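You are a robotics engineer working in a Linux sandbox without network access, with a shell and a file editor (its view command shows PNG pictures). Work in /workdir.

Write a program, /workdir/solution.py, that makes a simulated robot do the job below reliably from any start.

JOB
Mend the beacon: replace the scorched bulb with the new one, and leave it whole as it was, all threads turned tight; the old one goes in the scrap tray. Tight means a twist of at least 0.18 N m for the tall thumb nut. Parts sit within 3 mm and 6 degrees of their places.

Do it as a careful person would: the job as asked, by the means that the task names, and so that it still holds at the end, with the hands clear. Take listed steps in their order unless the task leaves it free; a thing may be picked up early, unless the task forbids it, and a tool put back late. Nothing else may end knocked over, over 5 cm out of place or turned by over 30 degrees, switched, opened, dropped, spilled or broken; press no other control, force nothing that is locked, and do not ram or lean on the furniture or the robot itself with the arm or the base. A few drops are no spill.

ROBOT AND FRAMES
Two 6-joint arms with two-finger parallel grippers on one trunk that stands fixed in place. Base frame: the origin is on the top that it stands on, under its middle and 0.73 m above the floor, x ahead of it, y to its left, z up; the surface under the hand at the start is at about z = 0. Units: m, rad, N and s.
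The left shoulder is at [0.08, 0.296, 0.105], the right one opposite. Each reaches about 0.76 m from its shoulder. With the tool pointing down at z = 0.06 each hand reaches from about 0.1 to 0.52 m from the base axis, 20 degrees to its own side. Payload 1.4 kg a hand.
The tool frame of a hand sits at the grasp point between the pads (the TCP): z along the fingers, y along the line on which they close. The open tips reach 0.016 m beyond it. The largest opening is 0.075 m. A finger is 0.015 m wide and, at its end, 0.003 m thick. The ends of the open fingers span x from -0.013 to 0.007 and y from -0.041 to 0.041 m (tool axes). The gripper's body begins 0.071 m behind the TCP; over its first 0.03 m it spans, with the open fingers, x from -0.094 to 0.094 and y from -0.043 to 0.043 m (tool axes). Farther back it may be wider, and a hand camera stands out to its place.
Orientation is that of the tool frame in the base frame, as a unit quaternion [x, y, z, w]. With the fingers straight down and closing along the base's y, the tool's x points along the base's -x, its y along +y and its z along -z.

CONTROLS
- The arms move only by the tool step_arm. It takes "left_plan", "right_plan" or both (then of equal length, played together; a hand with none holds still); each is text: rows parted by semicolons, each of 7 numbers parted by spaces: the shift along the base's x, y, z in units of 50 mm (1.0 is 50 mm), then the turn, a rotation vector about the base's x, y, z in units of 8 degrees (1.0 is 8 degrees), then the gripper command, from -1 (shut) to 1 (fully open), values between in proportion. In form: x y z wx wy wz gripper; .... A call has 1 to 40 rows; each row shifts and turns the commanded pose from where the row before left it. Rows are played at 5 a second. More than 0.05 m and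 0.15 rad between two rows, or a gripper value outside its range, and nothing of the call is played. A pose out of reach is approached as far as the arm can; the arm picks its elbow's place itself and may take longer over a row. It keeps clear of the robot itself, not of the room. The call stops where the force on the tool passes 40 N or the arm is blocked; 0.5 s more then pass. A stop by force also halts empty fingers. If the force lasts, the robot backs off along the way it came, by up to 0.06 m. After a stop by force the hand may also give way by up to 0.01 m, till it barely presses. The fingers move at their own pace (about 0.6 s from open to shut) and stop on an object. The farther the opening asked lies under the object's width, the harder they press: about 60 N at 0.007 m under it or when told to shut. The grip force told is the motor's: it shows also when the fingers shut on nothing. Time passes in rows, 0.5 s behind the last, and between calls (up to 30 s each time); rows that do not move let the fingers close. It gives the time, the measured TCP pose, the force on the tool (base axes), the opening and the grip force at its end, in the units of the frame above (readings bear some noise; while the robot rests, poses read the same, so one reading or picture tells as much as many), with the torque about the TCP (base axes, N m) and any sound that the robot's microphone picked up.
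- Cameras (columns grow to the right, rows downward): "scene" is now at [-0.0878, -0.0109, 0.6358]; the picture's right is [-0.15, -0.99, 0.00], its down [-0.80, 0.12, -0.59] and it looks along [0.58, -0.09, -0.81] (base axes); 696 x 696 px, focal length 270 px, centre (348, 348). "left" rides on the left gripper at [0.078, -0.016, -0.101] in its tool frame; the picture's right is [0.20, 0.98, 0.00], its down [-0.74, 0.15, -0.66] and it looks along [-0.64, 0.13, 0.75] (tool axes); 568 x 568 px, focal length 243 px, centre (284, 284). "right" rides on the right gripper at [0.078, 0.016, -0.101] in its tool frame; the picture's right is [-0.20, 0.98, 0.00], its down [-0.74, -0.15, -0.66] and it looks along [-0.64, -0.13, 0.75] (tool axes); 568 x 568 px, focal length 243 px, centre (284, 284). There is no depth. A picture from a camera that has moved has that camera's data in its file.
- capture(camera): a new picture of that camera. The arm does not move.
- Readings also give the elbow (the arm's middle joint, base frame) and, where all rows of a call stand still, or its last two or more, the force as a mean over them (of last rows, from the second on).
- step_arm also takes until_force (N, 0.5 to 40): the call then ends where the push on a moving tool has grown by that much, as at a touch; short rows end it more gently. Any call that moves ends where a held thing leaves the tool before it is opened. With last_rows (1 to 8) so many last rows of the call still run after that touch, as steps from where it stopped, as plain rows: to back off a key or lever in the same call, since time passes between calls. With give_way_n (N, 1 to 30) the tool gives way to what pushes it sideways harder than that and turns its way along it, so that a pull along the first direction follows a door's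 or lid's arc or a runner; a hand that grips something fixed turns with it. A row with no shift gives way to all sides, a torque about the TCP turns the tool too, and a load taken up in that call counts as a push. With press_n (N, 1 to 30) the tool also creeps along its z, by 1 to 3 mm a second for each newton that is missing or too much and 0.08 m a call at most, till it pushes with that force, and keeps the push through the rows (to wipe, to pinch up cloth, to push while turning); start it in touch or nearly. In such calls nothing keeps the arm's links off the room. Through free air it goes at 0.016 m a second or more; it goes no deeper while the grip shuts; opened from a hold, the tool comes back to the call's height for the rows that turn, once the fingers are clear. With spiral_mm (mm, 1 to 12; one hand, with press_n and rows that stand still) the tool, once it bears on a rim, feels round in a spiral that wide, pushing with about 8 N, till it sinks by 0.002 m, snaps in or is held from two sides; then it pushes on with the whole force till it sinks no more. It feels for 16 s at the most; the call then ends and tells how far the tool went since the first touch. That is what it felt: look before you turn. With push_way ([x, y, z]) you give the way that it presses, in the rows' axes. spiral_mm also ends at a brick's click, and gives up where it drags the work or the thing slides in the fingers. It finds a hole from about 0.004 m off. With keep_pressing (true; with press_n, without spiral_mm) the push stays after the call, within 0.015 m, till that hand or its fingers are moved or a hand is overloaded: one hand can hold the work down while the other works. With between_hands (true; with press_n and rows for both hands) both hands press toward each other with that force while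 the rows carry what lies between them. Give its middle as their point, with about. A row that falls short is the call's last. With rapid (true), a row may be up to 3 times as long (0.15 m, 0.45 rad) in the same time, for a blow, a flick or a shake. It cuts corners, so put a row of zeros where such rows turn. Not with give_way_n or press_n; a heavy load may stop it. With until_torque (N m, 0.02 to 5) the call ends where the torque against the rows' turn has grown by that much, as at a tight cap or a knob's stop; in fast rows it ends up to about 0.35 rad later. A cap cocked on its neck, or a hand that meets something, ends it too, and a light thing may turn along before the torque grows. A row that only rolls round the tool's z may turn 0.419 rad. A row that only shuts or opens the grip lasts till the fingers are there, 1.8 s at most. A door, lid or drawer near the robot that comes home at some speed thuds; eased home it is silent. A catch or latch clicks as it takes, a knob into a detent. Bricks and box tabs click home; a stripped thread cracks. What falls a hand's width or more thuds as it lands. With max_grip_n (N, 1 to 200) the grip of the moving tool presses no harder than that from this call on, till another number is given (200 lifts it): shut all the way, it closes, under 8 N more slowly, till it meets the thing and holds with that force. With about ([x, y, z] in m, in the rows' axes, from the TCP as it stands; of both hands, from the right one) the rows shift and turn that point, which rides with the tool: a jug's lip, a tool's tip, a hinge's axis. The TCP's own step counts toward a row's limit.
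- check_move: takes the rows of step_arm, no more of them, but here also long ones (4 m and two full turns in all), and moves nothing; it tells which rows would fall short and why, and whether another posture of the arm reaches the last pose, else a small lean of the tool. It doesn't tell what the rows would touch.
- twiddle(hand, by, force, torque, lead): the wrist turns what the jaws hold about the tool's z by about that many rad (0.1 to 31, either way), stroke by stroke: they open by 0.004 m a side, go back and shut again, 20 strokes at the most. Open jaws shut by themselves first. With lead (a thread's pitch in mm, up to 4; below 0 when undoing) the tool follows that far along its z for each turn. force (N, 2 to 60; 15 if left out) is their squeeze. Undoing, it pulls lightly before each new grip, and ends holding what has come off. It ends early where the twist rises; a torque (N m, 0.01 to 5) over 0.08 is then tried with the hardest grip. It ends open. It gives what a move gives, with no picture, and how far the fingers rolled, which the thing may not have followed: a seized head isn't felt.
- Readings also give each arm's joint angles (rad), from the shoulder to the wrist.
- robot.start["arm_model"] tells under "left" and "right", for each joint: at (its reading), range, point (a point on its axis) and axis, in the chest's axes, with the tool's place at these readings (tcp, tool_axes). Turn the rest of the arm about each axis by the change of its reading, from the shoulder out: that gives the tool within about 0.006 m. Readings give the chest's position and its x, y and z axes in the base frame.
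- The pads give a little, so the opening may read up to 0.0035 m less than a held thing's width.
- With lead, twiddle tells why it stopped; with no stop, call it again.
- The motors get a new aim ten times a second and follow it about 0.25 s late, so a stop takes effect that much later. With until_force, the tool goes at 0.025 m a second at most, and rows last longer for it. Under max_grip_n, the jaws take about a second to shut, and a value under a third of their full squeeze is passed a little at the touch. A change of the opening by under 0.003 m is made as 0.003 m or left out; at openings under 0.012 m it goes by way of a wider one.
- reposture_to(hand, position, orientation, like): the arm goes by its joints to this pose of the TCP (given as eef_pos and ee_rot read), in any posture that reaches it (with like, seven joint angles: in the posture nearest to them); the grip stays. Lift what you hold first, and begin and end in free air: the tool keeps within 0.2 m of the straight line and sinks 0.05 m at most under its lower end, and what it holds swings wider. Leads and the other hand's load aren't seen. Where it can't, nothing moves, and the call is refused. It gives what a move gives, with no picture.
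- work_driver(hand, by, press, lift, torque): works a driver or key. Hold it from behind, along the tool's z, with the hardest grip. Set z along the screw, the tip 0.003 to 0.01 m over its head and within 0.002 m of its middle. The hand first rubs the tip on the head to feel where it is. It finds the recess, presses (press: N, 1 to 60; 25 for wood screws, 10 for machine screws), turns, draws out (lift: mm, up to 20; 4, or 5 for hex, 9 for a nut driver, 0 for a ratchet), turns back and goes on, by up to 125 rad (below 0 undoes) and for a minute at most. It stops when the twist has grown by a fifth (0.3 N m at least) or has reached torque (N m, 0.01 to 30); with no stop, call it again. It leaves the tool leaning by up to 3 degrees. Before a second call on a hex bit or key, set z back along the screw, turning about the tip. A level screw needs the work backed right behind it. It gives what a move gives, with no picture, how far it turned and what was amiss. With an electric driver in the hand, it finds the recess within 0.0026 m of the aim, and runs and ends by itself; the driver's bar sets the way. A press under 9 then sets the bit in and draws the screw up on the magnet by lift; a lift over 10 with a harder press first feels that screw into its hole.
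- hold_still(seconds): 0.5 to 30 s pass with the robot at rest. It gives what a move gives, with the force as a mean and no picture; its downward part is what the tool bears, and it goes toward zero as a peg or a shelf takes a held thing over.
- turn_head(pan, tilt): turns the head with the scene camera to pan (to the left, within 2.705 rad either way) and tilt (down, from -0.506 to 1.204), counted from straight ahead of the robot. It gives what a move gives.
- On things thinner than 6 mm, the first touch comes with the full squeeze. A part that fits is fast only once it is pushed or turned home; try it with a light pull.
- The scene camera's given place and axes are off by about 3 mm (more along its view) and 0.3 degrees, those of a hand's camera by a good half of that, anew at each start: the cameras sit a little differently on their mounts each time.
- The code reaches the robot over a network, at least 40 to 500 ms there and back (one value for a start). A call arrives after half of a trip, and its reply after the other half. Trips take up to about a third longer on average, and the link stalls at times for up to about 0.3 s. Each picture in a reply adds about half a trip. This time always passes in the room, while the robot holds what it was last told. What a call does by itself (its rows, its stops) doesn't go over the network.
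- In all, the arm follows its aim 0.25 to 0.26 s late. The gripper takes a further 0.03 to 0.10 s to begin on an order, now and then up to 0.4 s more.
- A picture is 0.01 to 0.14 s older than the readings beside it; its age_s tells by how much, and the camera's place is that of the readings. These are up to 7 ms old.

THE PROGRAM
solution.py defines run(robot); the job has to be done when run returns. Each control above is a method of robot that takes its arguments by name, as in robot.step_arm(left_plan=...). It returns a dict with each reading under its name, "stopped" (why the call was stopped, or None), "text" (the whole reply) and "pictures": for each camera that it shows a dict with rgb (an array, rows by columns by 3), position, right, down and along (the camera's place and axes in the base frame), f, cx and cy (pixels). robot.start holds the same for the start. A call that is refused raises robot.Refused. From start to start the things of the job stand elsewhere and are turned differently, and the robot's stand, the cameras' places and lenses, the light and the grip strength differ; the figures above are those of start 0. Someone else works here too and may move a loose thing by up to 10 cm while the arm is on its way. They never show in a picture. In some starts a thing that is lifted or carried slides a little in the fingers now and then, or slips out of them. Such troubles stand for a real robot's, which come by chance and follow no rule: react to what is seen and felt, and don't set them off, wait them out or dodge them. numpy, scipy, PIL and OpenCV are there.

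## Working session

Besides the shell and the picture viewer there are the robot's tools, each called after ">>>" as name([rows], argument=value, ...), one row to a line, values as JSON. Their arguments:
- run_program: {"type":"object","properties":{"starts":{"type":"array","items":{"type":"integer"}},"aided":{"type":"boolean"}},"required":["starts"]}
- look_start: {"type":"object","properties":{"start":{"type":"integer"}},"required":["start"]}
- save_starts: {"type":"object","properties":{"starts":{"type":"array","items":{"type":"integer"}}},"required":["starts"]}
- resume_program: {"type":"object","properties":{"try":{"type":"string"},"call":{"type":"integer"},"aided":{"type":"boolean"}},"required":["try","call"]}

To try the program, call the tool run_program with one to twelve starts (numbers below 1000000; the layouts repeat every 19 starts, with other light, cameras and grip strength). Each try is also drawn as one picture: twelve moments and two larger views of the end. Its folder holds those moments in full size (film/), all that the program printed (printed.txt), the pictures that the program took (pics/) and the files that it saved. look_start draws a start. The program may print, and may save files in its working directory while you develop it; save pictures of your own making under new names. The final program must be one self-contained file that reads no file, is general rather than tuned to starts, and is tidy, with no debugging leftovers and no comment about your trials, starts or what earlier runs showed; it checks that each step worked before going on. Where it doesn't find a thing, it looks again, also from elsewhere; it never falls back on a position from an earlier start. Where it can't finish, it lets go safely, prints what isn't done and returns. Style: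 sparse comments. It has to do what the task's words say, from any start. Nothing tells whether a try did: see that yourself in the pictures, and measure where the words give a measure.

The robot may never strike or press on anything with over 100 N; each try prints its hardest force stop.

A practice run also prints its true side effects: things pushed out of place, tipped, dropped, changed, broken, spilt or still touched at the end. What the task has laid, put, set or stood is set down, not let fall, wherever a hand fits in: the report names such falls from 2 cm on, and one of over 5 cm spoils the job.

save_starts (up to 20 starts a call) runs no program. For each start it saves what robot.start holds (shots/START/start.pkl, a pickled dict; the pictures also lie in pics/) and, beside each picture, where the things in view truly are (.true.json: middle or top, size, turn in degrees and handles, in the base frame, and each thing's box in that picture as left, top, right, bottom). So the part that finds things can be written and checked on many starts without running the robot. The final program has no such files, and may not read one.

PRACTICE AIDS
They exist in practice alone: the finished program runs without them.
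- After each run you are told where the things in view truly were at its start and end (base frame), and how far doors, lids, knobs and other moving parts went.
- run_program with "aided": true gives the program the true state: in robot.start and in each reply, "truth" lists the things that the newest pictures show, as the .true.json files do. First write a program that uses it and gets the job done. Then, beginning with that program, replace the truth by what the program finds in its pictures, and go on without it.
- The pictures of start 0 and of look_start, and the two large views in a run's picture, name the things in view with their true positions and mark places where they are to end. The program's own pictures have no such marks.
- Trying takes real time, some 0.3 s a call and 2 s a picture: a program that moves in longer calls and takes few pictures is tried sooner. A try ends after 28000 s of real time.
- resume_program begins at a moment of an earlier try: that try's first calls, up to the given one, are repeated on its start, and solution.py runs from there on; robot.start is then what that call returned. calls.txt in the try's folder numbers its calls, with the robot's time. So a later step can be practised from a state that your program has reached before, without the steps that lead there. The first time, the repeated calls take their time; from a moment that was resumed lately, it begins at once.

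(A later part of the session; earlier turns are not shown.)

>>> run_program(starts=[25,28,38,40,42,43,46,48,49,50,52,53], aided=true)

```text
start 25: the program ran to its end; ended at 1229 s after 428 calls; force stops 0; side effects: none; picture: runs/024_start25/film.png
truly, at the start (base frame, m): red lens middle [0.29, 0.01, 0.055], turned -90.0 degrees; wire guard middle [0.29, 0.01, 0.067], turned -90.0 degrees; new bulb middle [0.235, 0.061, 0.01], turned 101.0 degrees; tall thumb nut middle [0.29, 0.074, 0.049], turned -90.0 degrees; tall thumb nut middle [0.29, -0.054, 0.049], turned -90.0 degrees; scrap tray inside top [0.4, -0.19, 0.004], turned -90.0 degrees; scrap tray middle [0.4, -0.19, 0.013], turned -90.0 degrees; leaflet middle [0.529, 0.112, 0.133], turned -77.0 degrees; standby battery middle [0.39, 0.405, 0.029], turned -90.0 degrees; red clamp bar middle [0.275, 0.425, 0.005], turned -90.0 degrees; standby battery middle [0.39, 0.465, 0.029], turned -90.0 degrees; clear fuse cover middle [0.185, 0.43, 0.015], turned -90.0 degrees; brass thumb nut middle [0.185, 0.53, 0.009], turned 90.0 degrees; brass thumb nut middle [0.185, 0.59, 0.009], turned 90.0 degrees
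truly, at the end (base frame, m): red lens middle [0.289, 0.01, 0.055], turned -90.0 degrees; wire guard middle [0.29, 0.009, 0.067], turned -90.0 degrees; tall thumb nut middle [0.29, 0.074, 0.049], turned 7.0 degrees; tall thumb nut middle [0.29, -0.054, 0.049], turned -87.0 degrees; scorched bulb middle [0.406, -0.192, 0.024], turned -33.0 degrees; scrap tray inside top [0.4, -0.19, 0.004], turned -90.0 degrees; clear fuse cover middle [0.185, 0.43, 0.015], turned -90.0 degrees; red clamp bar middle [0.275, 0.425, 0.005], turned -90.0 degrees; standby battery middle [0.39, 0.405, 0.029], turned -90.0 degrees; scrap tray middle [0.4, -0.19, 0.013], turned -90.0 degrees; standby battery middle [0.39, 0.465, 0.029], turned -90.0 degrees; brass thumb nut middle [0.185, 0.53, 0.009], turned 90.0 degrees; leaflet middle [0.529, 0.112, 0.133], turned -77.0 degrees; brass thumb nut middle [0.185, 0.59, 0.009], turned 90.0 degrees
[0 0] == 0 find the things
[5 6] == 1 stand the new bulb up
[59 125] == 2 take off the thumb nut
[98 276] == 3 take off the thumb nut
[128 413] == 4 take off the guard
[145 455] == 5 take off the lens
[163 497] == 6 take off the diffuser
[181 536] == 7 put the scorched bulb in the tray
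[199 574] == 8 fit the new bulb
[228 641] == 9 fit the diffuser
[257 712] == 10 fit the lens
[286 780] == 11 fit the guard
[318 873] == 12 fit and tighten a thumb nut
[371 1046] == 13 fit and tighten a thumb nut
[427 1225] == 14 withdraw the hands
[428 1229] done

start 28: the program ran to its end; ended at 1599 s after 480 calls; force stops 0; side effects: none; picture: runs/024_start28/film.png
truly, at the start (base frame, m): red lens middle [0.24, 0.01, 0.055], turned -90.0 degrees; wire guard middle [0.24, 0.01, 0.067], turned -90.0 degrees; new bulb middle [0.134, 0.185, 0.01], turned -110.0 degrees; tall thumb nut middle [0.24, 0.074, 0.049], turned -90.0 degrees; tall thumb nut middle [0.24, -0.054, 0.049], turned -90.0 degrees; scrap tray inside top [0.35, -0.19, 0.004], turned -90.0 degrees; standby battery middle [0.34, 0.405, 0.029], turned -90.0 degrees; scrap tray middle [0.35, -0.19, 0.013], turned -90.0 degrees; leaflet middle [0.411, 0.138, 0.133], turned -95.0 degrees; red clamp bar middle [0.225, 0.425, 0.005], turned -90.0 degrees; standby battery middle [0.34, 0.465, 0.029], turned -90.0 degrees; clear fuse cover middle [0.135, 0.43, 0.015], turned -90.0 degrees; brass thumb nut middle [0.135, 0.53, 0.009], turned 90.0 degrees; brass thumb nut middle [0.135, 0.59, 0.009], turned 90.0 degrees
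truly, at the end (base frame, m): red lens middle [0.24, 0.011, 0.055], turned -81.0 degrees; wire guard middle [0.24, 0.01, 0.067], turned -91.0 degrees; tall thumb nut middle [0.24, 0.074, 0.049], turned 4.0 degrees; tall thumb nut middle [0.24, -0.054, 0.049], turned -60.0 degrees; scorched bulb middle [0.351, -0.189, 0.024], turned -28.0 degrees; scrap tray inside top [0.35, -0.19, 0.004], turned -90.0 degrees; standby battery middle [0.34, 0.405, 0.029], turned -90.0 degrees; red clamp bar middle [0.225, 0.425, 0.005], turned -90.0 degrees; clear fuse cover middle [0.135, 0.43, 0.015], turned -90.0 degrees; leaflet middle [0.411, 0.138, 0.133], turned -95.0 degrees; scrap tray middle [0.35, -0.19, 0.013], turned -90.0 degrees; standby battery middle [0.34, 0.465, 0.029], turned -90.0 degrees; brass thumb nut middle [0.135, 0.53, 0.009], turned 90.0 degrees; brass thumb nut middle [0.135, 0.59, 0.009], turned 90.0 degrees
[0 0] == 0 find the things
[5 6] == 1 stand the new bulb up
[38] bring the new bulb to the table: no good way to put down the new bulb
[85 205] == 2 take off the thumb nut
[113 328] == 3 take off the thumb nut
[147 487] == 4 take off the guard
[155] bring the guard to the table: the left hand was stopped: stopped in row 9 (left hand): the held thing left the tool; the commanded pose is now the measured one
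[209 802] == 5 take off the lens
[227 849] == 6 take off the diffuser
[245 892] == 7 put the scorched bulb in the tray
[263 933] == 8 fit the new bulb
[294 1010] == 9 fit the diffuser
[318 1070] == 10 fit the lens
[348 1147] == 11 fit the guard
[374 1228] == 12 fit and tighten a thumb nut
[427 1423] == 13 fit and tighten a thumb nut
[479 1593] == 14 withdraw the hands
[480 1599] done

start 38: the program ran to its end; ended at 1288 s after 402 calls; force stops 0; side effects: none; picture: runs/024_start38/film.png
truly, at the start (base frame, m): red lens middle [0.24, 0.01, 0.055], turned -90.0 degrees; wire guard middle [0.24, 0.01, 0.067], turned -90.0 degrees; new bulb middle [0.155, 0.144, 0.01], turned -122.0 degrees; tall thumb nut middle [0.24, 0.074, 0.049], turned -90.0 degrees; tall thumb nut middle [0.24, -0.054, 0.049], turned -90.0 degrees; scrap tray inside top [0.29, -0.131, 0.004], turned -157.0 degrees; leaflet middle [0.481, 0.07, 0.133], turned -92.0 degrees; standby battery middle [0.34, 0.405, 0.029], turned -90.0 degrees; scrap tray middle [0.29, -0.131, 0.013], turned -157.0 degrees; standby battery middle [0.34, 0.465, 0.029], turned -90.0 degrees; red clamp bar middle [0.225, 0.425, 0.005], turned -90.0 degrees; clear fuse cover middle [0.135, 0.43, 0.015], turned -90.0 degrees; brass thumb nut middle [0.135, 0.53, 0.009], turned 90.0 degrees
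truly, at the end (base frame, m): red lens middle [0.24, 0.011, 0.055], turned -90.0 degrees; wire guard middle [0.239, 0.01, 0.067], turned -90.0 degrees; tall thumb nut middle [0.24, 0.074, 0.049], turned 124.0 degrees; tall thumb nut middle [0.24, -0.054, 0.049], turned -59.0 degrees; scorched bulb middle [0.296, -0.132, 0.024], turned -4.0 degrees; scrap tray inside top [0.29, -0.131, 0.004], turned -157.0 degrees; standby battery middle [0.34, 0.405, 0.029], turned -90.0 degrees; red clamp bar middle [0.225, 0.425, 0.005], turned -90.0 degrees; scrap tray middle [0.29, -0.131, 0.013], turned -157.0 degrees; clear fuse cover middle [0.135, 0.43, 0.015], turned -90.0 degrees; standby battery middle [0.34, 0.465, 0.029], turned -90.0 degrees; leaflet middle [0.481, 0.07, 0.133], turned -92.0 degrees; brass thumb nut middle [0.135, 0.53, 0.009], turned 90.0 degrees; brass thumb nut middle [0.135, 0.59, 0.009], turned 90.0 degrees
[0 0] == 0 find the things
[5 7] == 1 stand the new bulb up
[35 80] == 2 take off the thumb nut
[63 206] == 3 take off the thumb nut
[93 353] == 4 take off the guard
[110 399] == 5 take off the lens
[137 468] == 6 take off the diffuser
[154 515] == 7 put the scorched bulb in the tray
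[171 556] == 8 fit the new bulb
[202 638] == 9 fit the diffuser
[224 695] == 10 fit the lens
[251 768] == 11 fit the guard
[283 870] == 12 fit and tighten a thumb nut
[347 1097] == 13 fit and tighten a thumb nut
[401 1282] == 14 withdraw the hands
[402 1288] done

start 40: the program ran to its end; ended at 1149 s after 391 calls; force stops 0; side effects: none; picture: runs/024_start40/film.png
truly, at the start (base frame, m): red lens middle [0.24, 0.01, 0.055], turned -90.0 degrees; wire guard middle [0.24, 0.01, 0.067], turned -90.0 degrees; new bulb middle [0.161, -0.125, 0.01], turned -11.0 degrees; tall thumb nut middle [0.24, 0.074, 0.049], turned -90.0 degrees; tall thumb nut middle [0.24, -0.054, 0.049], turned -90.0 degrees; scrap tray inside top [0.35, -0.19, 0.004], turned -90.0 degrees; standby battery middle [0.34, 0.405, 0.029], turned -90.0 degrees; scrap tray middle [0.35, -0.19, 0.013], turned -90.0 degrees; standby battery middle [0.34, 0.465, 0.029], turned -90.0 degrees; red clamp bar middle [0.225, 0.425, 0.005], turned -90.0 degrees; clear fuse cover middle [0.135, 0.43, 0.015], turned -90.0 degrees; leaflet middle [0.516, -0.007, 0.133], turned -89.0 degrees; brass thumb nut middle [0.135, 0.53, 0.009], turned 90.0 degrees; brass thumb nut middle [0.135, 0.59, 0.009], turned 90.0 degrees; leaflet middle [0.529, 0.7, 0.133], turned -90.0 degrees
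truly, at the end (base frame, m): red lens middle [0.239, 0.01, 0.055], turned -92.0 degrees; wire guard middle [0.239, 0.011, 0.067], turned -90.0 degrees; tall thumb nut middle [0.24, 0.074, 0.049], turned 32.0 degrees; tall thumb nut middle [0.24, -0.054, 0.049], turned -64.0 degrees; scorched bulb middle [0.348, -0.188, 0.024], turned -29.0 degrees; scrap tray inside top [0.35, -0.19, 0.004], turned -90.0 degrees; standby battery middle [0.34, 0.405, 0.029], turned -90.0 degrees; red clamp bar middle [0.225, 0.425, 0.005], turned -90.0 degrees; clear fuse cover middle [0.135, 0.43, 0.015], turned -90.0 degrees; scrap tray middle [0.35, -0.19, 0.013], turned -90.0 degrees; standby battery middle [0.34, 0.465, 0.029], turned -90.0 degrees; brass thumb nut middle [0.135, 0.53, 0.009], turned 90.0 degrees; brass thumb nut middle [0.135, 0.59, 0.009], turned 90.0 degrees; leaflet middle [0.516, -0.007, 0.133], turned -89.0 degrees
[0 0] == 0 find the things
[5 7] == 1 stand the new bulb up
[35 77] == 2 take off the thumb nut
[73 216] == 3 take off the thumb nut
[103 352] == 4 take off the guard
[120 400] == 5 take off the lens
[138 444] == 6 take off the diffuser
[156 483] == 7 put the scorched bulb in the tray
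[174 520] == 8 fit the new bulb
[203 588] == 9 fit the diffuser
[227 645] == 10 fit the lens
[251 702] == 11 fit the guard
[279 787] == 12 fit and tighten a thumb nut
[335 972] == 13 fit and tighten a thumb nut
[390 1143] == 14 withdraw the hands
[391 1149] done

start 42: the program ran to its end; ended at 1293 s after 442 calls; force stops 0; side effects: none; picture: runs/024_start42/film.png
truly, at the start (base frame, m): red lens middle [0.163, 0.106, 0.055], turned -45.0 degrees; wire guard middle [0.163, 0.106, 0.067], turned -45.0 degrees; new bulb middle [0.084, 0.043, 0.01], turned 72.0 degrees; tall thumb nut middle [0.117, 0.151, 0.049], turned -45.0 degrees; tall thumb nut middle [0.208, 0.061, 0.049], turned -45.0 degrees; scrap tray inside top [0.382, 0.042, 0.004], turned -45.0 degrees; leaflet middle [0.351, 0.301, 0.133], turned -45.0 degrees; scrap tray middle [0.382, 0.042, 0.013], turned -45.0 degrees
truly, at the end (base frame, m): red lens middle [0.163, 0.106, 0.055], turned -46.0 degrees; wire guard middle [0.164, 0.106, 0.067], turned -45.0 degrees; tall thumb nut middle [0.117, 0.151, 0.049], turned 98.0 degrees; tall thumb nut middle [0.208, 0.061, 0.049], turned -19.0 degrees; scorched bulb middle [0.393, 0.042, 0.024], turned -37.0 degrees; scrap tray inside top [0.382, 0.042, 0.004], turned -45.0 degrees; leaflet middle [0.351, 0.301, 0.133], turned -45.0 degrees; scrap tray middle [0.382, 0.042, 0.013], turned -45.0 degrees; standby battery middle [-0.046, 0.456, 0.029], turned -45.0 degrees; standby battery middle [-0.088, 0.499, 0.029], turned -45.0 degrees
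[0 0] == 0 find the things
[5 4] == 1 stand the new bulb up
[63] bring the new bulb to the table: no hand can take the new bulb
[90 222] == 2 take off the thumb nut
[119 340] == 3 take off the thumb nut
[149 488] == 4 take off the guard
[166 535] == 5 take off the lens
[184 582] == 6 take off the diffuser
[202 619] == 7 put the scorched bulb in the tray
[219 653] == 8 fit the new bulb
[250 728] == 9 fit the diffuser
[272 776] == 10 fit the lens
[305 857] == 11 fit the guard
[329 924] == 12 fit and tighten a thumb nut
[388 1128] == 13 fit and tighten a thumb nut
[441 1289] == 14 withdraw the hands
[442 1293] done

start 43: the program ran to its end; ended at 563 s after 225 calls; force stops 0; side effects: none; picture: runs/024_start43/film.png
truly, at the start (base frame, m): red lens middle [0.34, 0.01, 0.055], turned -90.0 degrees; wire guard middle [0.34, 0.01, 0.067], turned -90.0 degrees; new bulb middle [0.169, 0.005, 0.01], turned 11.0 degrees; tall thumb nut middle [0.34, 0.074, 0.049], turned -90.0 degrees; tall thumb nut middle [0.34, -0.054, 0.049], turned -90.0 degrees; scrap tray inside top [0.45, -0.19, 0.004], turned -90.0 degrees; standby battery middle [0.44, 0.405, 0.029], turned -90.0 degrees; scrap tray middle [0.45, -0.19, 0.013], turned -90.0 degrees; red clamp bar middle [0.325, 0.425, 0.005], turned -90.0 degrees; standby battery middle [0.44, 0.465, 0.029], turned -90.0 degrees; clear fuse cover middle [0.235, 0.43, 0.015], turned -90.0 degrees; brass thumb nut middle [0.235, 0.53, 0.009], turned 90.0 degrees; leaflet middle [0.626, 0.041, 0.133], turned -91.0 degrees; brass thumb nut middle [0.235, 0.59, 0.009], turned 90.0 degrees
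truly, at the end (base frame, m): red lens middle [0.34, 0.01, 0.055], turned -90.0 degrees; wire guard middle [0.34, 0.01, 0.067], turned -90.0 degrees; new bulb middle [0.217, -0.003, 0.02], turned -106.0 degrees; tall thumb nut middle [0.34, 0.074, 0.049], turned -90.0 degrees; tall thumb nut middle [0.34, -0.054, 0.049], turned -90.0 degrees; scrap tray inside top [0.45, -0.19, 0.004], turned -90.0 degrees; clear fuse cover middle [0.235, 0.43, 0.015], turned -90.0 degrees; red clamp bar middle [0.325, 0.425, 0.005], turned -90.0 degrees; standby battery middle [0.44, 0.405, 0.029], turned -90.0 degrees; brass thumb nut middle [0.235, 0.53, 0.009], turned 90.0 degrees; scrap tray middle [0.45, -0.19, 0.013], turned -90.0 degrees; standby battery middle [0.44, 0.465, 0.029], turned -90.0 degrees; brass thumb nut middle [0.235, 0.59, 0.009], turned 90.0 degrees
[0 0] == 0 find the things
[5 6] == 1 stand the new bulb up
[62] bring the new bulb to the table: no hand can take the new bulb
[76] bring the new bulb to the table: no hand can take the new bulb
[88] bring the new bulb to the table: no hand can take the new bulb
[100] bring the new bulb to the table: no hand can take the new bulb
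[115] bring the new bulb to the table: no hand can take the new bulb
[130] bring the new bulb to the table: no hand can take the new bulb
[145] bring the new bulb to the table: no hand can take the new bulb
[160] bring the new bulb to the table: no hand can take the new bulb
[175] bring the new bulb to the table: no hand can take the new bulb
[190] bring the new bulb to the table: no hand can take the new bulb
[205] bring the new bulb to the table: no hand can take the new bulb
[220] bring the new bulb to the table: no hand can take the new bulb
[224] Stopped: could not bring the new bulb to the table

start 46: the program ran to its end; ended at 1284 s after 426 calls; force stops 0; side effects: none; picture: runs/024_start46/film.png
truly, at the start (base frame, m): red lens middle [0.24, 0.01, 0.055], turned -90.0 degrees; wire guard middle [0.24, 0.01, 0.067], turned -90.0 degrees; new bulb middle [0.331, 0.21, 0.01], turned -94.0 degrees; tall thumb nut middle [0.24, 0.074, 0.049], turned -90.0 degrees; tall thumb nut middle [0.24, -0.054, 0.049], turned -90.0 degrees; scrap tray inside top [0.35, -0.19, 0.004], turned -90.0 degrees; standby battery middle [0.34, 0.405, 0.029], turned -90.0 degrees; scrap tray middle [0.35, -0.19, 0.013], turned -90.0 degrees; standby battery middle [0.34, 0.465, 0.029], turned -90.0 degrees; red clamp bar middle [0.225, 0.425, 0.005], turned -90.0 degrees; clear fuse cover middle [0.135, 0.43, 0.015], turned -90.0 degrees; leaflet middle [0.529, 0.01, 0.133], turned -90.0 degrees; brass thumb nut middle [0.135, 0.53, 0.009], turned 90.0 degrees; brass thumb nut middle [0.135, 0.59, 0.009], turned 90.0 degrees; leaflet middle [0.529, 0.7, 0.133], turned -90.0 degrees
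truly, at the end (base frame, m): red lens middle [0.24, 0.011, 0.055], turned -69.0 degrees; wire guard middle [0.239, 0.011, 0.067], turned -90.0 degrees; tall thumb nut middle [0.24, 0.074, 0.049], turned 77.0 degrees; tall thumb nut middle [0.24, -0.054, 0.049], turned -61.0 degrees; scorched bulb middle [0.353, -0.185, 0.024], turned -19.0 degrees; scrap tray inside top [0.35, -0.19, 0.004], turned -90.0 degrees; standby battery middle [0.34, 0.405, 0.029], turned -90.0 degrees; red clamp bar middle [0.225, 0.425, 0.005], turned -90.0 degrees; clear fuse cover middle [0.135, 0.43, 0.015], turned -90.0 degrees; scrap tray middle [0.35, -0.19, 0.013], turned -90.0 degrees; standby battery middle [0.34, 0.465, 0.029], turned -90.0 degrees; brass thumb nut middle [0.135, 0.53, 0.009], turned 90.0 degrees; brass thumb nut middle [0.135, 0.59, 0.009], turned 90.0 degrees; leaflet middle [0.529, 0.01, 0.133], turned -90.0 degrees
[0 0] == 0 find the things
[5 7] == 1 stand the new bulb up
[35 90] == 2 take off the thumb nut
[63 212] == 3 take off the thumb nut
[93 355] == 4 take off the guard
[110 397] == 5 take off the lens
[137 454] == 6 take off the diffuser
[155 494] == 7 put the scorched bulb in the tray
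[173 533] == 8 fit the new bulb
[199 592] == 9 fit the diffuser
[222 645] == 10 fit the lens
[247 703] == 11 fit the guard
[271 770] == 12 fit and tighten a thumb nut
[279] bring the thumb nut to the seat: the grip on the thumb nut reads 0.0000 m
[373 1114] == 13 fit and tighten a thumb nut
[425 1278] == 14 withdraw the hands
[426 1284] done

start 48: the program ran to its end; ended at 1291 s after 464 calls; force stops 0; side effects: none; picture: runs/024_start48/film.png
truly, at the start (base frame, m): red lens middle [0.24, 0.01, 0.055], turned -90.0 degrees; wire guard middle [0.24, 0.01, 0.067], turned -90.0 degrees; new bulb middle [0.137, -0.07, 0.01], turned 115.0 degrees; tall thumb nut middle [0.24, 0.074, 0.049], turned -90.0 degrees; tall thumb nut middle [0.24, -0.054, 0.049], turned -90.0 degrees; scrap tray inside top [0.35, -0.19, 0.004], turned -90.0 degrees; standby battery middle [0.34, 0.405, 0.029], turned -90.0 degrees; scrap tray middle [0.35, -0.19, 0.013], turned -90.0 degrees; standby battery middle [0.34, 0.465, 0.029], turned -90.0 degrees; red clamp bar middle [0.225, 0.425, 0.005], turned -90.0 degrees; leaflet middle [0.516, -0.042, 0.133], turned -88.0 degrees; clear fuse cover middle [0.135, 0.43, 0.015], turned -90.0 degrees; brass thumb nut middle [0.135, 0.53, 0.009], turned 90.0 degrees; brass thumb nut middle [0.135, 0.59, 0.009], turned 90.0 degrees; leaflet middle [0.529, 0.7, 0.133], turned -90.0 degrees
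truly, at the end (base frame, m): red lens middle [0.239, 0.009, 0.055], turned -89.0 degrees; wire guard middle [0.239, 0.011, 0.067], turned -90.0 degrees; tall thumb nut middle [0.24, 0.074, 0.049], turned -123.0 degrees; tall thumb nut middle [0.24, -0.054, 0.049], turned -65.0 degrees; scorched bulb middle [0.349, -0.185, 0.024], turned -29.0 degrees; scrap tray inside top [0.35, -0.19, 0.004], turned -90.0 degrees; standby battery middle [0.34, 0.405, 0.029], turned -90.0 degrees; red clamp bar middle [0.225, 0.425, 0.005], turned -90.0 degrees; scrap tray middle [0.35, -0.19, 0.013], turned -90.0 degrees; clear fuse cover middle [0.135, 0.43, 0.015], turned -90.0 degrees; standby battery middle [0.34, 0.465, 0.029], turned -90.0 degrees; brass thumb nut middle [0.135, 0.53, 0.009], turned 90.0 degrees; brass thumb nut middle [0.135, 0.59, 0.009], turned 90.0 degrees; leaflet middle [0.516, -0.042, 0.133], turned -88.0 degrees
[0 0] == 0 find the things
[5 7] == 1 stand the new bulb up
[32] bring the new bulb to the table: the right hand fell short
[72 167] == 2 take off the thumb nut
[101 294] == 3 take off the thumb nut
[130 420] == 4 take off the guard
[148 470] == 5 take off the lens
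[166 514] == 6 take off the diffuser
[184 553] == 7 put the scorched bulb in the tray
[202 591] == 8 fit the new bulb
[229 656] == 9 fit the diffuser
[232] bring the diffuser to the seat: the diffuser is no longer there
[249] bring the diffuser to the seat: no hand can take the diffuser
[287 787] == 10 fit the lens
[315 852] == 11 fit the guard
[338 916] == 12 fit and tighten a thumb nut
[346] bring the thumb nut to the seat: the right arm would come too near the robot
[354] bring the thumb nut to the seat: the right arm would come too near the robot
[408 1111] == 13 fit and tighten a thumb nut
[463 1285] == 14 withdraw the hands
[464 1291] done

start 49: the program ran to its end; ended at 1304 s after 399 calls; force stops 0; side effects: none; picture: runs/024_start49/film.png
truly, at the start (base frame, m): red lens middle [0.34, 0.01, 0.055], turned -90.0 degrees; wire guard middle [0.34, 0.01, 0.067], turned -90.0 degrees; new bulb middle [0.092, 0.041, 0.01], turned 46.0 degrees; tall thumb nut middle [0.34, 0.074, 0.049], turned -90.0 degrees; tall thumb nut middle [0.34, -0.054, 0.049], turned -90.0 degrees; scrap tray inside top [0.45, -0.19, 0.004], turned -90.0 degrees; standby battery middle [0.44, 0.405, 0.029], turned -90.0 degrees; scrap tray middle [0.45, -0.19, 0.013], turned -90.0 degrees; red clamp bar middle [0.325, 0.425, 0.005], turned -90.0 degrees; standby battery middle [0.44, 0.465, 0.029], turned -90.0 degrees; clear fuse cover middle [0.235, 0.43, 0.015], turned -90.0 degrees; brass thumb nut middle [0.235, 0.53, 0.009], turned 90.0 degrees; leaflet middle [0.614, 0.03, 0.133], turned -88.0 degrees; brass thumb nut middle [0.235, 0.59, 0.009], turned 90.0 degrees
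truly, at the end (base frame, m): red lens middle [0.34, 0.01, 0.055], turned -89.0 degrees; wire guard middle [0.339, 0.009, 0.067], turned -90.0 degrees; tall thumb nut middle [0.34, 0.074, 0.049], turned 97.0 degrees; tall thumb nut middle [0.34, -0.054, 0.049], turned -89.0 degrees; scorched bulb middle [0.455, -0.19, 0.024], turned -55.0 degrees; scrap tray inside top [0.45, -0.19, 0.004], turned -90.0 degrees; clear fuse cover middle [0.235, 0.43, 0.015], turned -90.0 degrees; red clamp bar middle [0.325, 0.425, 0.005], turned -90.0 degrees; standby battery middle [0.44, 0.405, 0.029], turned -90.0 degrees; brass thumb nut middle [0.235, 0.53, 0.009], turned 90.0 degrees; standby battery middle [0.44, 0.465, 0.029], turned -90.0 degrees; scrap tray middle [0.45, -0.19, 0.013], turned -90.0 degrees; brass thumb nut middle [0.235, 0.59, 0.009], turned 90.0 degrees
[0 0] == 0 find the things
[5 8] == 1 stand the new bulb up
[35 94] == 2 take off the thumb nut
[74 253] == 3 take off the thumb nut
[108 401] == 4 take off the guard
[125 448] == 5 take off the lens
[143 496] == 6 take off the diffuser
[161 543] == 7 put the scorched bulb in the tray
[179 588] == 8 fit the new bulb
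[203 653] == 9 fit the diffuser
[230 727] == 10 fit the lens
[255 795] == 11 fit the guard
[287 901] == 12 fit and tighten a thumb nut
[339 1090] == 13 fit and tighten a thumb nut
[398 1299] == 14 withdraw the hands
[399 1304] done

start 50: the program ran to its end; ended at 1175 s after 405 calls; force stops 0; side effects: none; picture: runs/024_start50/film.png
truly, at the start (base frame, m): red lens middle [0.24, 0.01, 0.055], turned -90.0 degrees; wire guard middle [0.24, 0.01, 0.067], turned -90.0 degrees; new bulb middle [0.115, -0.052, 0.01], turned 66.0 degrees; tall thumb nut middle [0.24, 0.074, 0.049], turned -90.0 degrees; tall thumb nut middle [0.24, -0.054, 0.049], turned -90.0 degrees; scrap tray inside top [0.35, -0.19, 0.004], turned -90.0 degrees; standby battery middle [0.34, 0.405, 0.029], turned -90.0 degrees; scrap tray middle [0.35, -0.19, 0.013], turned -90.0 degrees; standby battery middle [0.34, 0.465, 0.029], turned -90.0 degrees; red clamp bar middle [0.225, 0.425, 0.005], turned -90.0 degrees; clear fuse cover middle [0.135, 0.43, 0.015], turned -90.0 degrees; leaflet middle [0.519, -0.009, 0.133], turned -92.0 degrees; brass thumb nut middle [0.135, 0.53, 0.009], turned 90.0 degrees; brass thumb nut middle [0.135, 0.59, 0.009], turned 90.0 degrees; leaflet middle [0.529, 0.7, 0.133], turned -90.0 degrees
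truly, at the end (base frame, m): red lens middle [0.239, 0.01, 0.055], turned -90.0 degrees; wire guard middle [0.239, 0.009, 0.067], turned -90.0 degrees; tall thumb nut middle [0.24, 0.074, 0.049], turned 154.0 degrees; tall thumb nut middle [0.24, -0.054, 0.049], turned -61.0 degrees; scorched bulb middle [0.354, -0.193, 0.024], turned -5.0 degrees; scrap tray inside top [0.35, -0.19, 0.004], turned -90.0 degrees; standby battery middle [0.34, 0.405, 0.029], turned -90.0 degrees; red clamp bar middle [0.225, 0.425, 0.005], turned -90.0 degrees; clear fuse cover middle [0.135, 0.43, 0.015], turned -90.0 degrees; scrap tray middle [0.35, -0.19, 0.013], turned -90.0 degrees; standby battery middle [0.34, 0.465, 0.029], turned -90.0 degrees; brass thumb nut middle [0.135, 0.53, 0.009], turned 90.0 degrees; brass thumb nut middle [0.135, 0.59, 0.009], turned 90.0 degrees; leaflet middle [0.519, -0.009, 0.133], turned -92.0 degrees
[0 0] == 0 find the things
[5 6] == 1 stand the new bulb up
[63 152] == 2 take off the thumb nut
[92 275] == 3 take off the thumb nut
[126 423] == 4 take off the guard
[143 471] == 5 take off the lens
[161 512] == 6 take off the diffuser
[178 548] == 7 put the scorched bulb in the tray
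[197 584] == 8 fit the new bulb
[225 644] == 9 fit the diffuser
[246 690] == 10 fit the lens
[270 745] == 11 fit the guard
[299 830] == 12 fit and tighten a thumb nut
[349 1001] == 13 fit and tighten a thumb nut
[404 1170] == 14 withdraw the hands
[405 1175] done

start 52: the program ran to its end; ended at 1143 s after 398 calls; force stops 0; side effects: none; picture: runs/024_start52/film.png
truly, at the start (base frame, m): red lens middle [0.24, 0.01, 0.055], turned -90.0 degrees; wire guard middle [0.24, 0.01, 0.067], turned -90.0 degrees; new bulb middle [0.281, 0.209, 0.01], turned -10.0 degrees; tall thumb nut middle [0.24, 0.074, 0.049], turned -90.0 degrees; tall thumb nut middle [0.24, -0.054, 0.049], turned -90.0 degrees; scrap tray inside top [0.35, -0.19, 0.004], turned -90.0 degrees; standby battery middle [0.34, 0.405, 0.029], turned -90.0 degrees; scrap tray middle [0.35, -0.19, 0.013], turned -90.0 degrees; standby battery middle [0.34, 0.465, 0.029], turned -90.0 degrees; red clamp bar middle [0.225, 0.425, 0.005], turned -90.0 degrees; leaflet middle [0.514, -0.023, 0.133], turned -91.0 degrees; clear fuse cover middle [0.135, 0.43, 0.015], turned -90.0 degrees; brass thumb nut middle [0.135, 0.53, 0.009], turned 90.0 degrees; brass thumb nut middle [0.135, 0.59, 0.009], turned 90.0 degrees; leaflet middle [0.529, 0.7, 0.133], turned -90.0 degrees
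truly, at the end (base frame, m): red lens middle [0.24, 0.01, 0.055], turned -90.0 degrees; wire guard middle [0.24, 0.01, 0.067], turned -90.0 degrees; tall thumb nut middle [0.24, 0.074, 0.049], turned 114.0 degrees; tall thumb nut middle [0.24, -0.054, 0.049], turned -68.0 degrees; scorched bulb middle [0.355, -0.191, 0.024], turned -28.0 degrees; scrap tray inside top [0.35, -0.19, 0.004], turned -90.0 degrees; standby battery middle [0.34, 0.405, 0.029], turned -90.0 degrees; red clamp bar middle [0.225, 0.425, 0.005], turned -90.0 degrees; clear fuse cover middle [0.135, 0.43, 0.015], turned -90.0 degrees; scrap tray middle [0.35, -0.19, 0.013], turned -90.0 degrees; standby battery middle [0.34, 0.465, 0.029], turned -90.0 degrees; brass thumb nut middle [0.135, 0.53, 0.009], turned 90.0 degrees; brass thumb nut middle [0.135, 0.59, 0.009], turned 90.0 degrees; leaflet middle [0.514, -0.023, 0.133], turned -91.0 degrees
[0 0] == 0 find the things
[5 7] == 1 stand the new bulb up
[35 82] == 2 take off the thumb nut
[63 197] == 3 take off the thumb nut
[93 332] == 4 take off the guard
[110 377] == 5 take off the lens
[137 434] == 6 take off the diffuser
[154 470] == 7 put the scorched bulb in the tray
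[171 503] == 8 fit the new bulb
[202 577] == 9 fit the diffuser
[227 638] == 10 fit the lens
[257 709] == 11 fit the guard
[286 796] == 12 fit and tighten a thumb nut
[341 967] == 13 fit and tighten a thumb nut
[397 1138] == 14 withdraw the hands
[398 1143] done

start 53: the program ran to its end; ended at 1305 s after 425 calls; force stops 0; side effects: none; picture: runs/024_start53/film.png
truly, at the start (base frame, m): red lens middle [0.29, -0.09, 0.055], turned -90.0 degrees; wire guard middle [0.29, -0.09, 0.067], turned -90.0 degrees; new bulb middle [0.091, 0.104, 0.01], turned -23.0 degrees; tall thumb nut middle [0.29, -0.026, 0.049], turned -90.0 degrees; tall thumb nut middle [0.29, -0.154, 0.049], turned -90.0 degrees; scrap tray inside top [0.4, -0.29, 0.004], turned -90.0 degrees; standby battery middle [0.39, 0.305, 0.029], turned -90.0 degrees; standby battery middle [0.39, 0.365, 0.029], turned -90.0 degrees; scrap tray middle [0.4, -0.29, 0.013], turned -90.0 degrees; red clamp bar middle [0.275, 0.325, 0.005], turned -90.0 degrees; clear fuse cover middle [0.185, 0.33, 0.015], turned -90.0 degrees; leaflet middle [0.572, -0.076, 0.133], turned -90.0 degrees; brass thumb nut middle [0.185, 0.49, 0.009], turned 90.0 degrees; leaflet middle [0.579, 0.6, 0.133], turned -90.0 degrees
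truly, at the end (base frame, m): red lens middle [0.29, -0.09, 0.055], turned -90.0 degrees; wire guard middle [0.289, -0.091, 0.067], turned -90.0 degrees; tall thumb nut middle [0.29, -0.026, 0.049], turned -141.0 degrees; tall thumb nut middle [0.29, -0.154, 0.049], turned 36.0 degrees; scorched bulb middle [0.403, -0.295, 0.024], turned -29.0 degrees; scrap tray inside top [0.4, -0.29, 0.004], turned -90.0 degrees; clear fuse cover middle [0.185, 0.33, 0.015], turned -90.0 degrees; red clamp bar middle [0.275, 0.325, 0.005], turned -90.0 degrees; standby battery middle [0.39, 0.305, 0.029], turned -90.0 degrees; brass thumb nut middle [0.185, 0.43, 0.009], turned 90.0 degrees; standby battery middle [0.39, 0.365, 0.029], turned -90.0 degrees; scrap tray middle [0.4, -0.29, 0.013], turned -90.0 degrees; brass thumb nut middle [0.185, 0.49, 0.009], turned 90.0 degrees; leaflet middle [0.572, -0.076, 0.133], turned -90.0 degrees
[0 0] == 0 find the things
[5 7] == 1 stand the new bulb up
[35] bring the new bulb to the table: the grip on the new bulb reads 0.0000 m
[81 226] == 2 take off the thumb nut
[111 362] == 3 take off the thumb nut
[139 485] == 4 take off the guard
[156 532] == 5 take off the lens
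[174 579] == 6 take off the diffuser
[191 618] == 7 put the scorched bulb in the tray
[209 657] == 8 fit the new bulb
[238 730] == 9 fit the diffuser
[259 780] == 10 fit the lens
[286 849] == 11 fit the guard
[316 945] == 12 fit and tighten a thumb nut
[371 1127] == 13 fit and tighten a thumb nut
[424 1301] == 14 withdraw the hands
[425 1305] done
```

```bash
cd /workdir; grep -v 'beacon .* True' runs/024_start43/trace.txt | head -90 | cut -c1-200
```

```text
[0 0] == 0 find the things
[0 0]    anchor left [-0. -0. -0. -0.  0.  0.]
[2 3]    anchor right [ 0.   0.3  0.   0.   0.  -0. ]
[5 6] == 1 stand the new bulb up
[5 6]    sightings scene [[0.167, 0.004, 0.01]]
[6 12]    jaws [0.075] 0.0749 0.0
[6 12] travel left (0.281,0.068,0.189 h-46 t29)
[8 15] travel left (0.342,0.047,0.164 h-98 t17)
[10 18] travel left (0.302,0.005,0.155 h5 t17)
[12 23] travel left (0.288,0.060,0.124 h-46 t40)
[14 26] travel left (0.157,0.012,0.094 h-36 t9)
[16 29] travel left (0.171,0.014,0.094 h-104 t9)
[18 34] confirm new bulb True table err [-2.6 -1.7  1. ] tilt 90/90
[18 34] travel left (0.177,0.005,0.068 h-170 t12)
[20 46]    jaws [0.034] 0.0339 0.1
[21 46]    beacon left False (0 0.00 0) [ 0.  0. -0.  0. -0. -0.]
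[21 46]    refind new bulb (61 0.70 38) (58 0.67 38)  off [-0.2  0.6 -0.9  0.1  1.2 -0. ] True err [-3.5 -1.7  1.6] tilt 90/90
[23 58]    creep () [-1.8 -1.4 -0.5  0.2  0.   0.1] [-0.4, 2.6, -0.1]
[24 62]    creep () [ 0.6  1.1  0.3 -0.1 -0.1 -0.1] [-0.9, 1.9, -1.1]
[25 64]    jaws [0.0, 28.0] 0.0183 25.9
[26 66] travel left (0.192,0.006,0.069 h-39 t4)
[28 71]    in_hand new bulb (45 0.68 28) (49 0.75 28)  off [ 0.  -0.8  0.2 -0.1 -0.2 -0. ] False err [-2.5 -2.4  0.6] tilt 83/83
[31 77]    creep (2.5,) [ 0.4 -0.   0.4  0.2 -0.2 -0.2] [2.0, -3.4, 3.6]
[31 77]    relax twist -0.03
[33 79]    jaws [0.034] 0.0343 0.1
[35 81]    refind new bulb (20 0.28 1) (38 0.48 16) WIDE off [ 0.7  0.4 -0.1  0.2 -1.5  0. ] True err [-4.5 -1.7  0.3] tilt 90/90
[36 86]    jaws [0.075] 0.0749 0.0
[36 86] travel right (0.284,-0.053,0.189 h48 t29)
[36 86] travel left home
[39 92] travel right (0.300,0.010,0.164 h-4 t17)
[41 96] travel right (0.344,-0.027,0.155 h99 t17)
[43 100] travel right (0.291,-0.045,0.124 h48 t40)
[45 104] travel right (0.205,-0.008,0.066 h-31 t-22)
[47 109]    jaws [0.034] 0.0343 0.1
[48 109]    refind new bulb (33 0.51 13) (36 0.60 19)  off [-2.4  0.2  1.4  0.1  3.9 -0. ] True err [-2.8 -1.5  0.1] tilt 90/90
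[50 115]    creep () [-1.1 -0.5 -0.9 -0.1  0.2  0.1] [-1.1, -0.5, -0.5]
[51 119]    creep () [-0.7  0.6 -0.6 -0.1  0.1  0.1] [-0.8, -2.1, -2.7]
[52 121]    jaws [0.0, 28.0] 0.0183 25.9
[53 123] travel right (0.216,-0.007,0.081 h62 t56)
[55 128]    in_hand new bulb (39 0.60 22) (49 0.54 25)  off [ 1.2  0.1 -0.9 -0.  -1.  -0. ] False err [-1.   0.8 -0. ] tilt 13/168
[58 135]    creep (2.5,) [-1.  -0.9 -0.6 -0.1  0.1 -0.2] [-1.9, -1.4, 2.1]
[58 135]    relax twist -0.02
[60 138]    jaws [0.034] 0.0343 0.1
[62 140]    refind new bulb (40 0.40 17) (72 0.69 41) WIDE off [-1.3 -1.1 -0.9  0.2  0.6  0. ] True err [-4.4 -2.8  1.2] tilt 179/180
[62 140] PRINT bring the new bulb to the table: no hand can take the new bulb
[62 140]    relax twist 0.02
[64 148]    jaws [0.0443] 0.0445 0.1
[65 152]    anchor right [-1.1 -0.1 -3.1 -0.2  0.1  0.1]
[66 152]    sightings left [[0.528, -0.306, 0.01]]
[66 152] travel right (0.496,-0.316,0.120 h16 t17)
[68 158]    beacon right False (0 0.00 0) [ 0.  0. -0.  0.  0. -0.]
[68 158] confirm new bulb False lost err [-4.4 -2.8  1.2] tilt 179/180
[68 158]    sightings left [[0.17, 0.006, 0.01]]
[68 158] travel right (0.173,-0.006,0.094 h105 t9)
[70 172] confirm new bulb False lost err [-4.4 -2.8  1.2] tilt 179/180
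[70 172]    sightings left []
[70 172]    sightings left [[0.433, 0.012, 0.01]]
[70 172] travel right (0.427,-0.012,0.091 h74 t17)
[72 180] confirm new bulb False lost err [-4.4 -2.8  1.2] tilt 179/180
[72 180]    sightings right [[0.199, 0.002, 0.01], [0.198, 0.002, 0.01], [0.544, -0.193, 0.01]]
[72 180] travel right (0.201,-0.011,0.094 h100 t9)
[74 186] travel right (0.204,-0.009,0.104 h28 t9)
[76 192] confirm new bulb True table err [-1.5  0.2  0.5] tilt 179/180
[76 192] PRINT bring the new bulb to the table: no hand can take the new bulb
[76 192]    relax twist 0.04
[78 197]    jaws [0.0545] 0.0542 0.0
[79 199]    anchor right [-0.5 -0.8 -3.3 -0.1  0.1 -0. ]
[80 200] travel right home
[82 204]    sightings scene []
[82 204] travel right (0.204,-0.025,0.168 h62 t9)
[84 208]    sightings right [[0.215, -0.002, 0.02]]
[84 208] travel right (0.217,-0.014,0.104 h97 t9)
[86 211] travel right (0.204,-0.011,0.105 h28 t9)
[88 217] confirm new bulb True table err [-2.3  0.4  0.5] tilt 180/180
[88 217] PRINT bring the new bulb to the table: no hand can take the new bulb
[88 217]    relax twist 0.08
[90 222]    jaws [0.0642] 0.0644 0.0
[91 224]    anchor right [-0.8 -0.6 -1.3 -0.1  0.1  0.1]
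[92 225] travel right home
[94 229]    sightings scene []
[94 229] travel right (0.203,-0.025,0.168 h62 t9)
[96 234]    sightings right [[0.215, -0.001, 0.02]]
[96 234] travel right (0.217,-0.014,0.104 h97 t9)
[98 237] travel right (0.204,-0.010,0.105 h28 t9)
[100 242] confirm new bulb True table err [-2.2  0.7  1. ] tilt 179/180
[100 242] PRINT bring the new bulb to the table: no hand can take the new bulb
[100 242]    relax twist 0.03
[102 248]    jaws [0.0744] 0.0745 0.1
[103 250]    anchor right [-0.5 -1.7 -2.8 -0.4  0.2 -0. ]
[104 250] travel right home
```

```bash
cd /workdir; cat show.py; ls runs/024_start43/fits | head -20; python show.py 024_start43 21 28 35 48 55 62
```

```text
import cv2,glob,sys
from dbg import tile
fs=[]
for a in sys.argv[1:]:
    if '_' in a: run='/workdir/runs/'+a
    else: fs+=sorted(glob.glob(run+'/fits/%04d_*'%int(a)))
tile([cv2.imread(f)[...,::-1] for f in fs],cols=3 if len(fs)!=4 else 2,size=520,names=[f.split('/')[-3][-3:]+' '+f.split('/')[-1] for f in fs])
0021_refind_newbulb.jpg
0028_in_hand_newbulb.jpg
0035_refind_newbulb.jpg
0048_refind_newbulb.jpg
0055_in_hand_newbulb.jpg
0062_refind_newbulb.jpg
```

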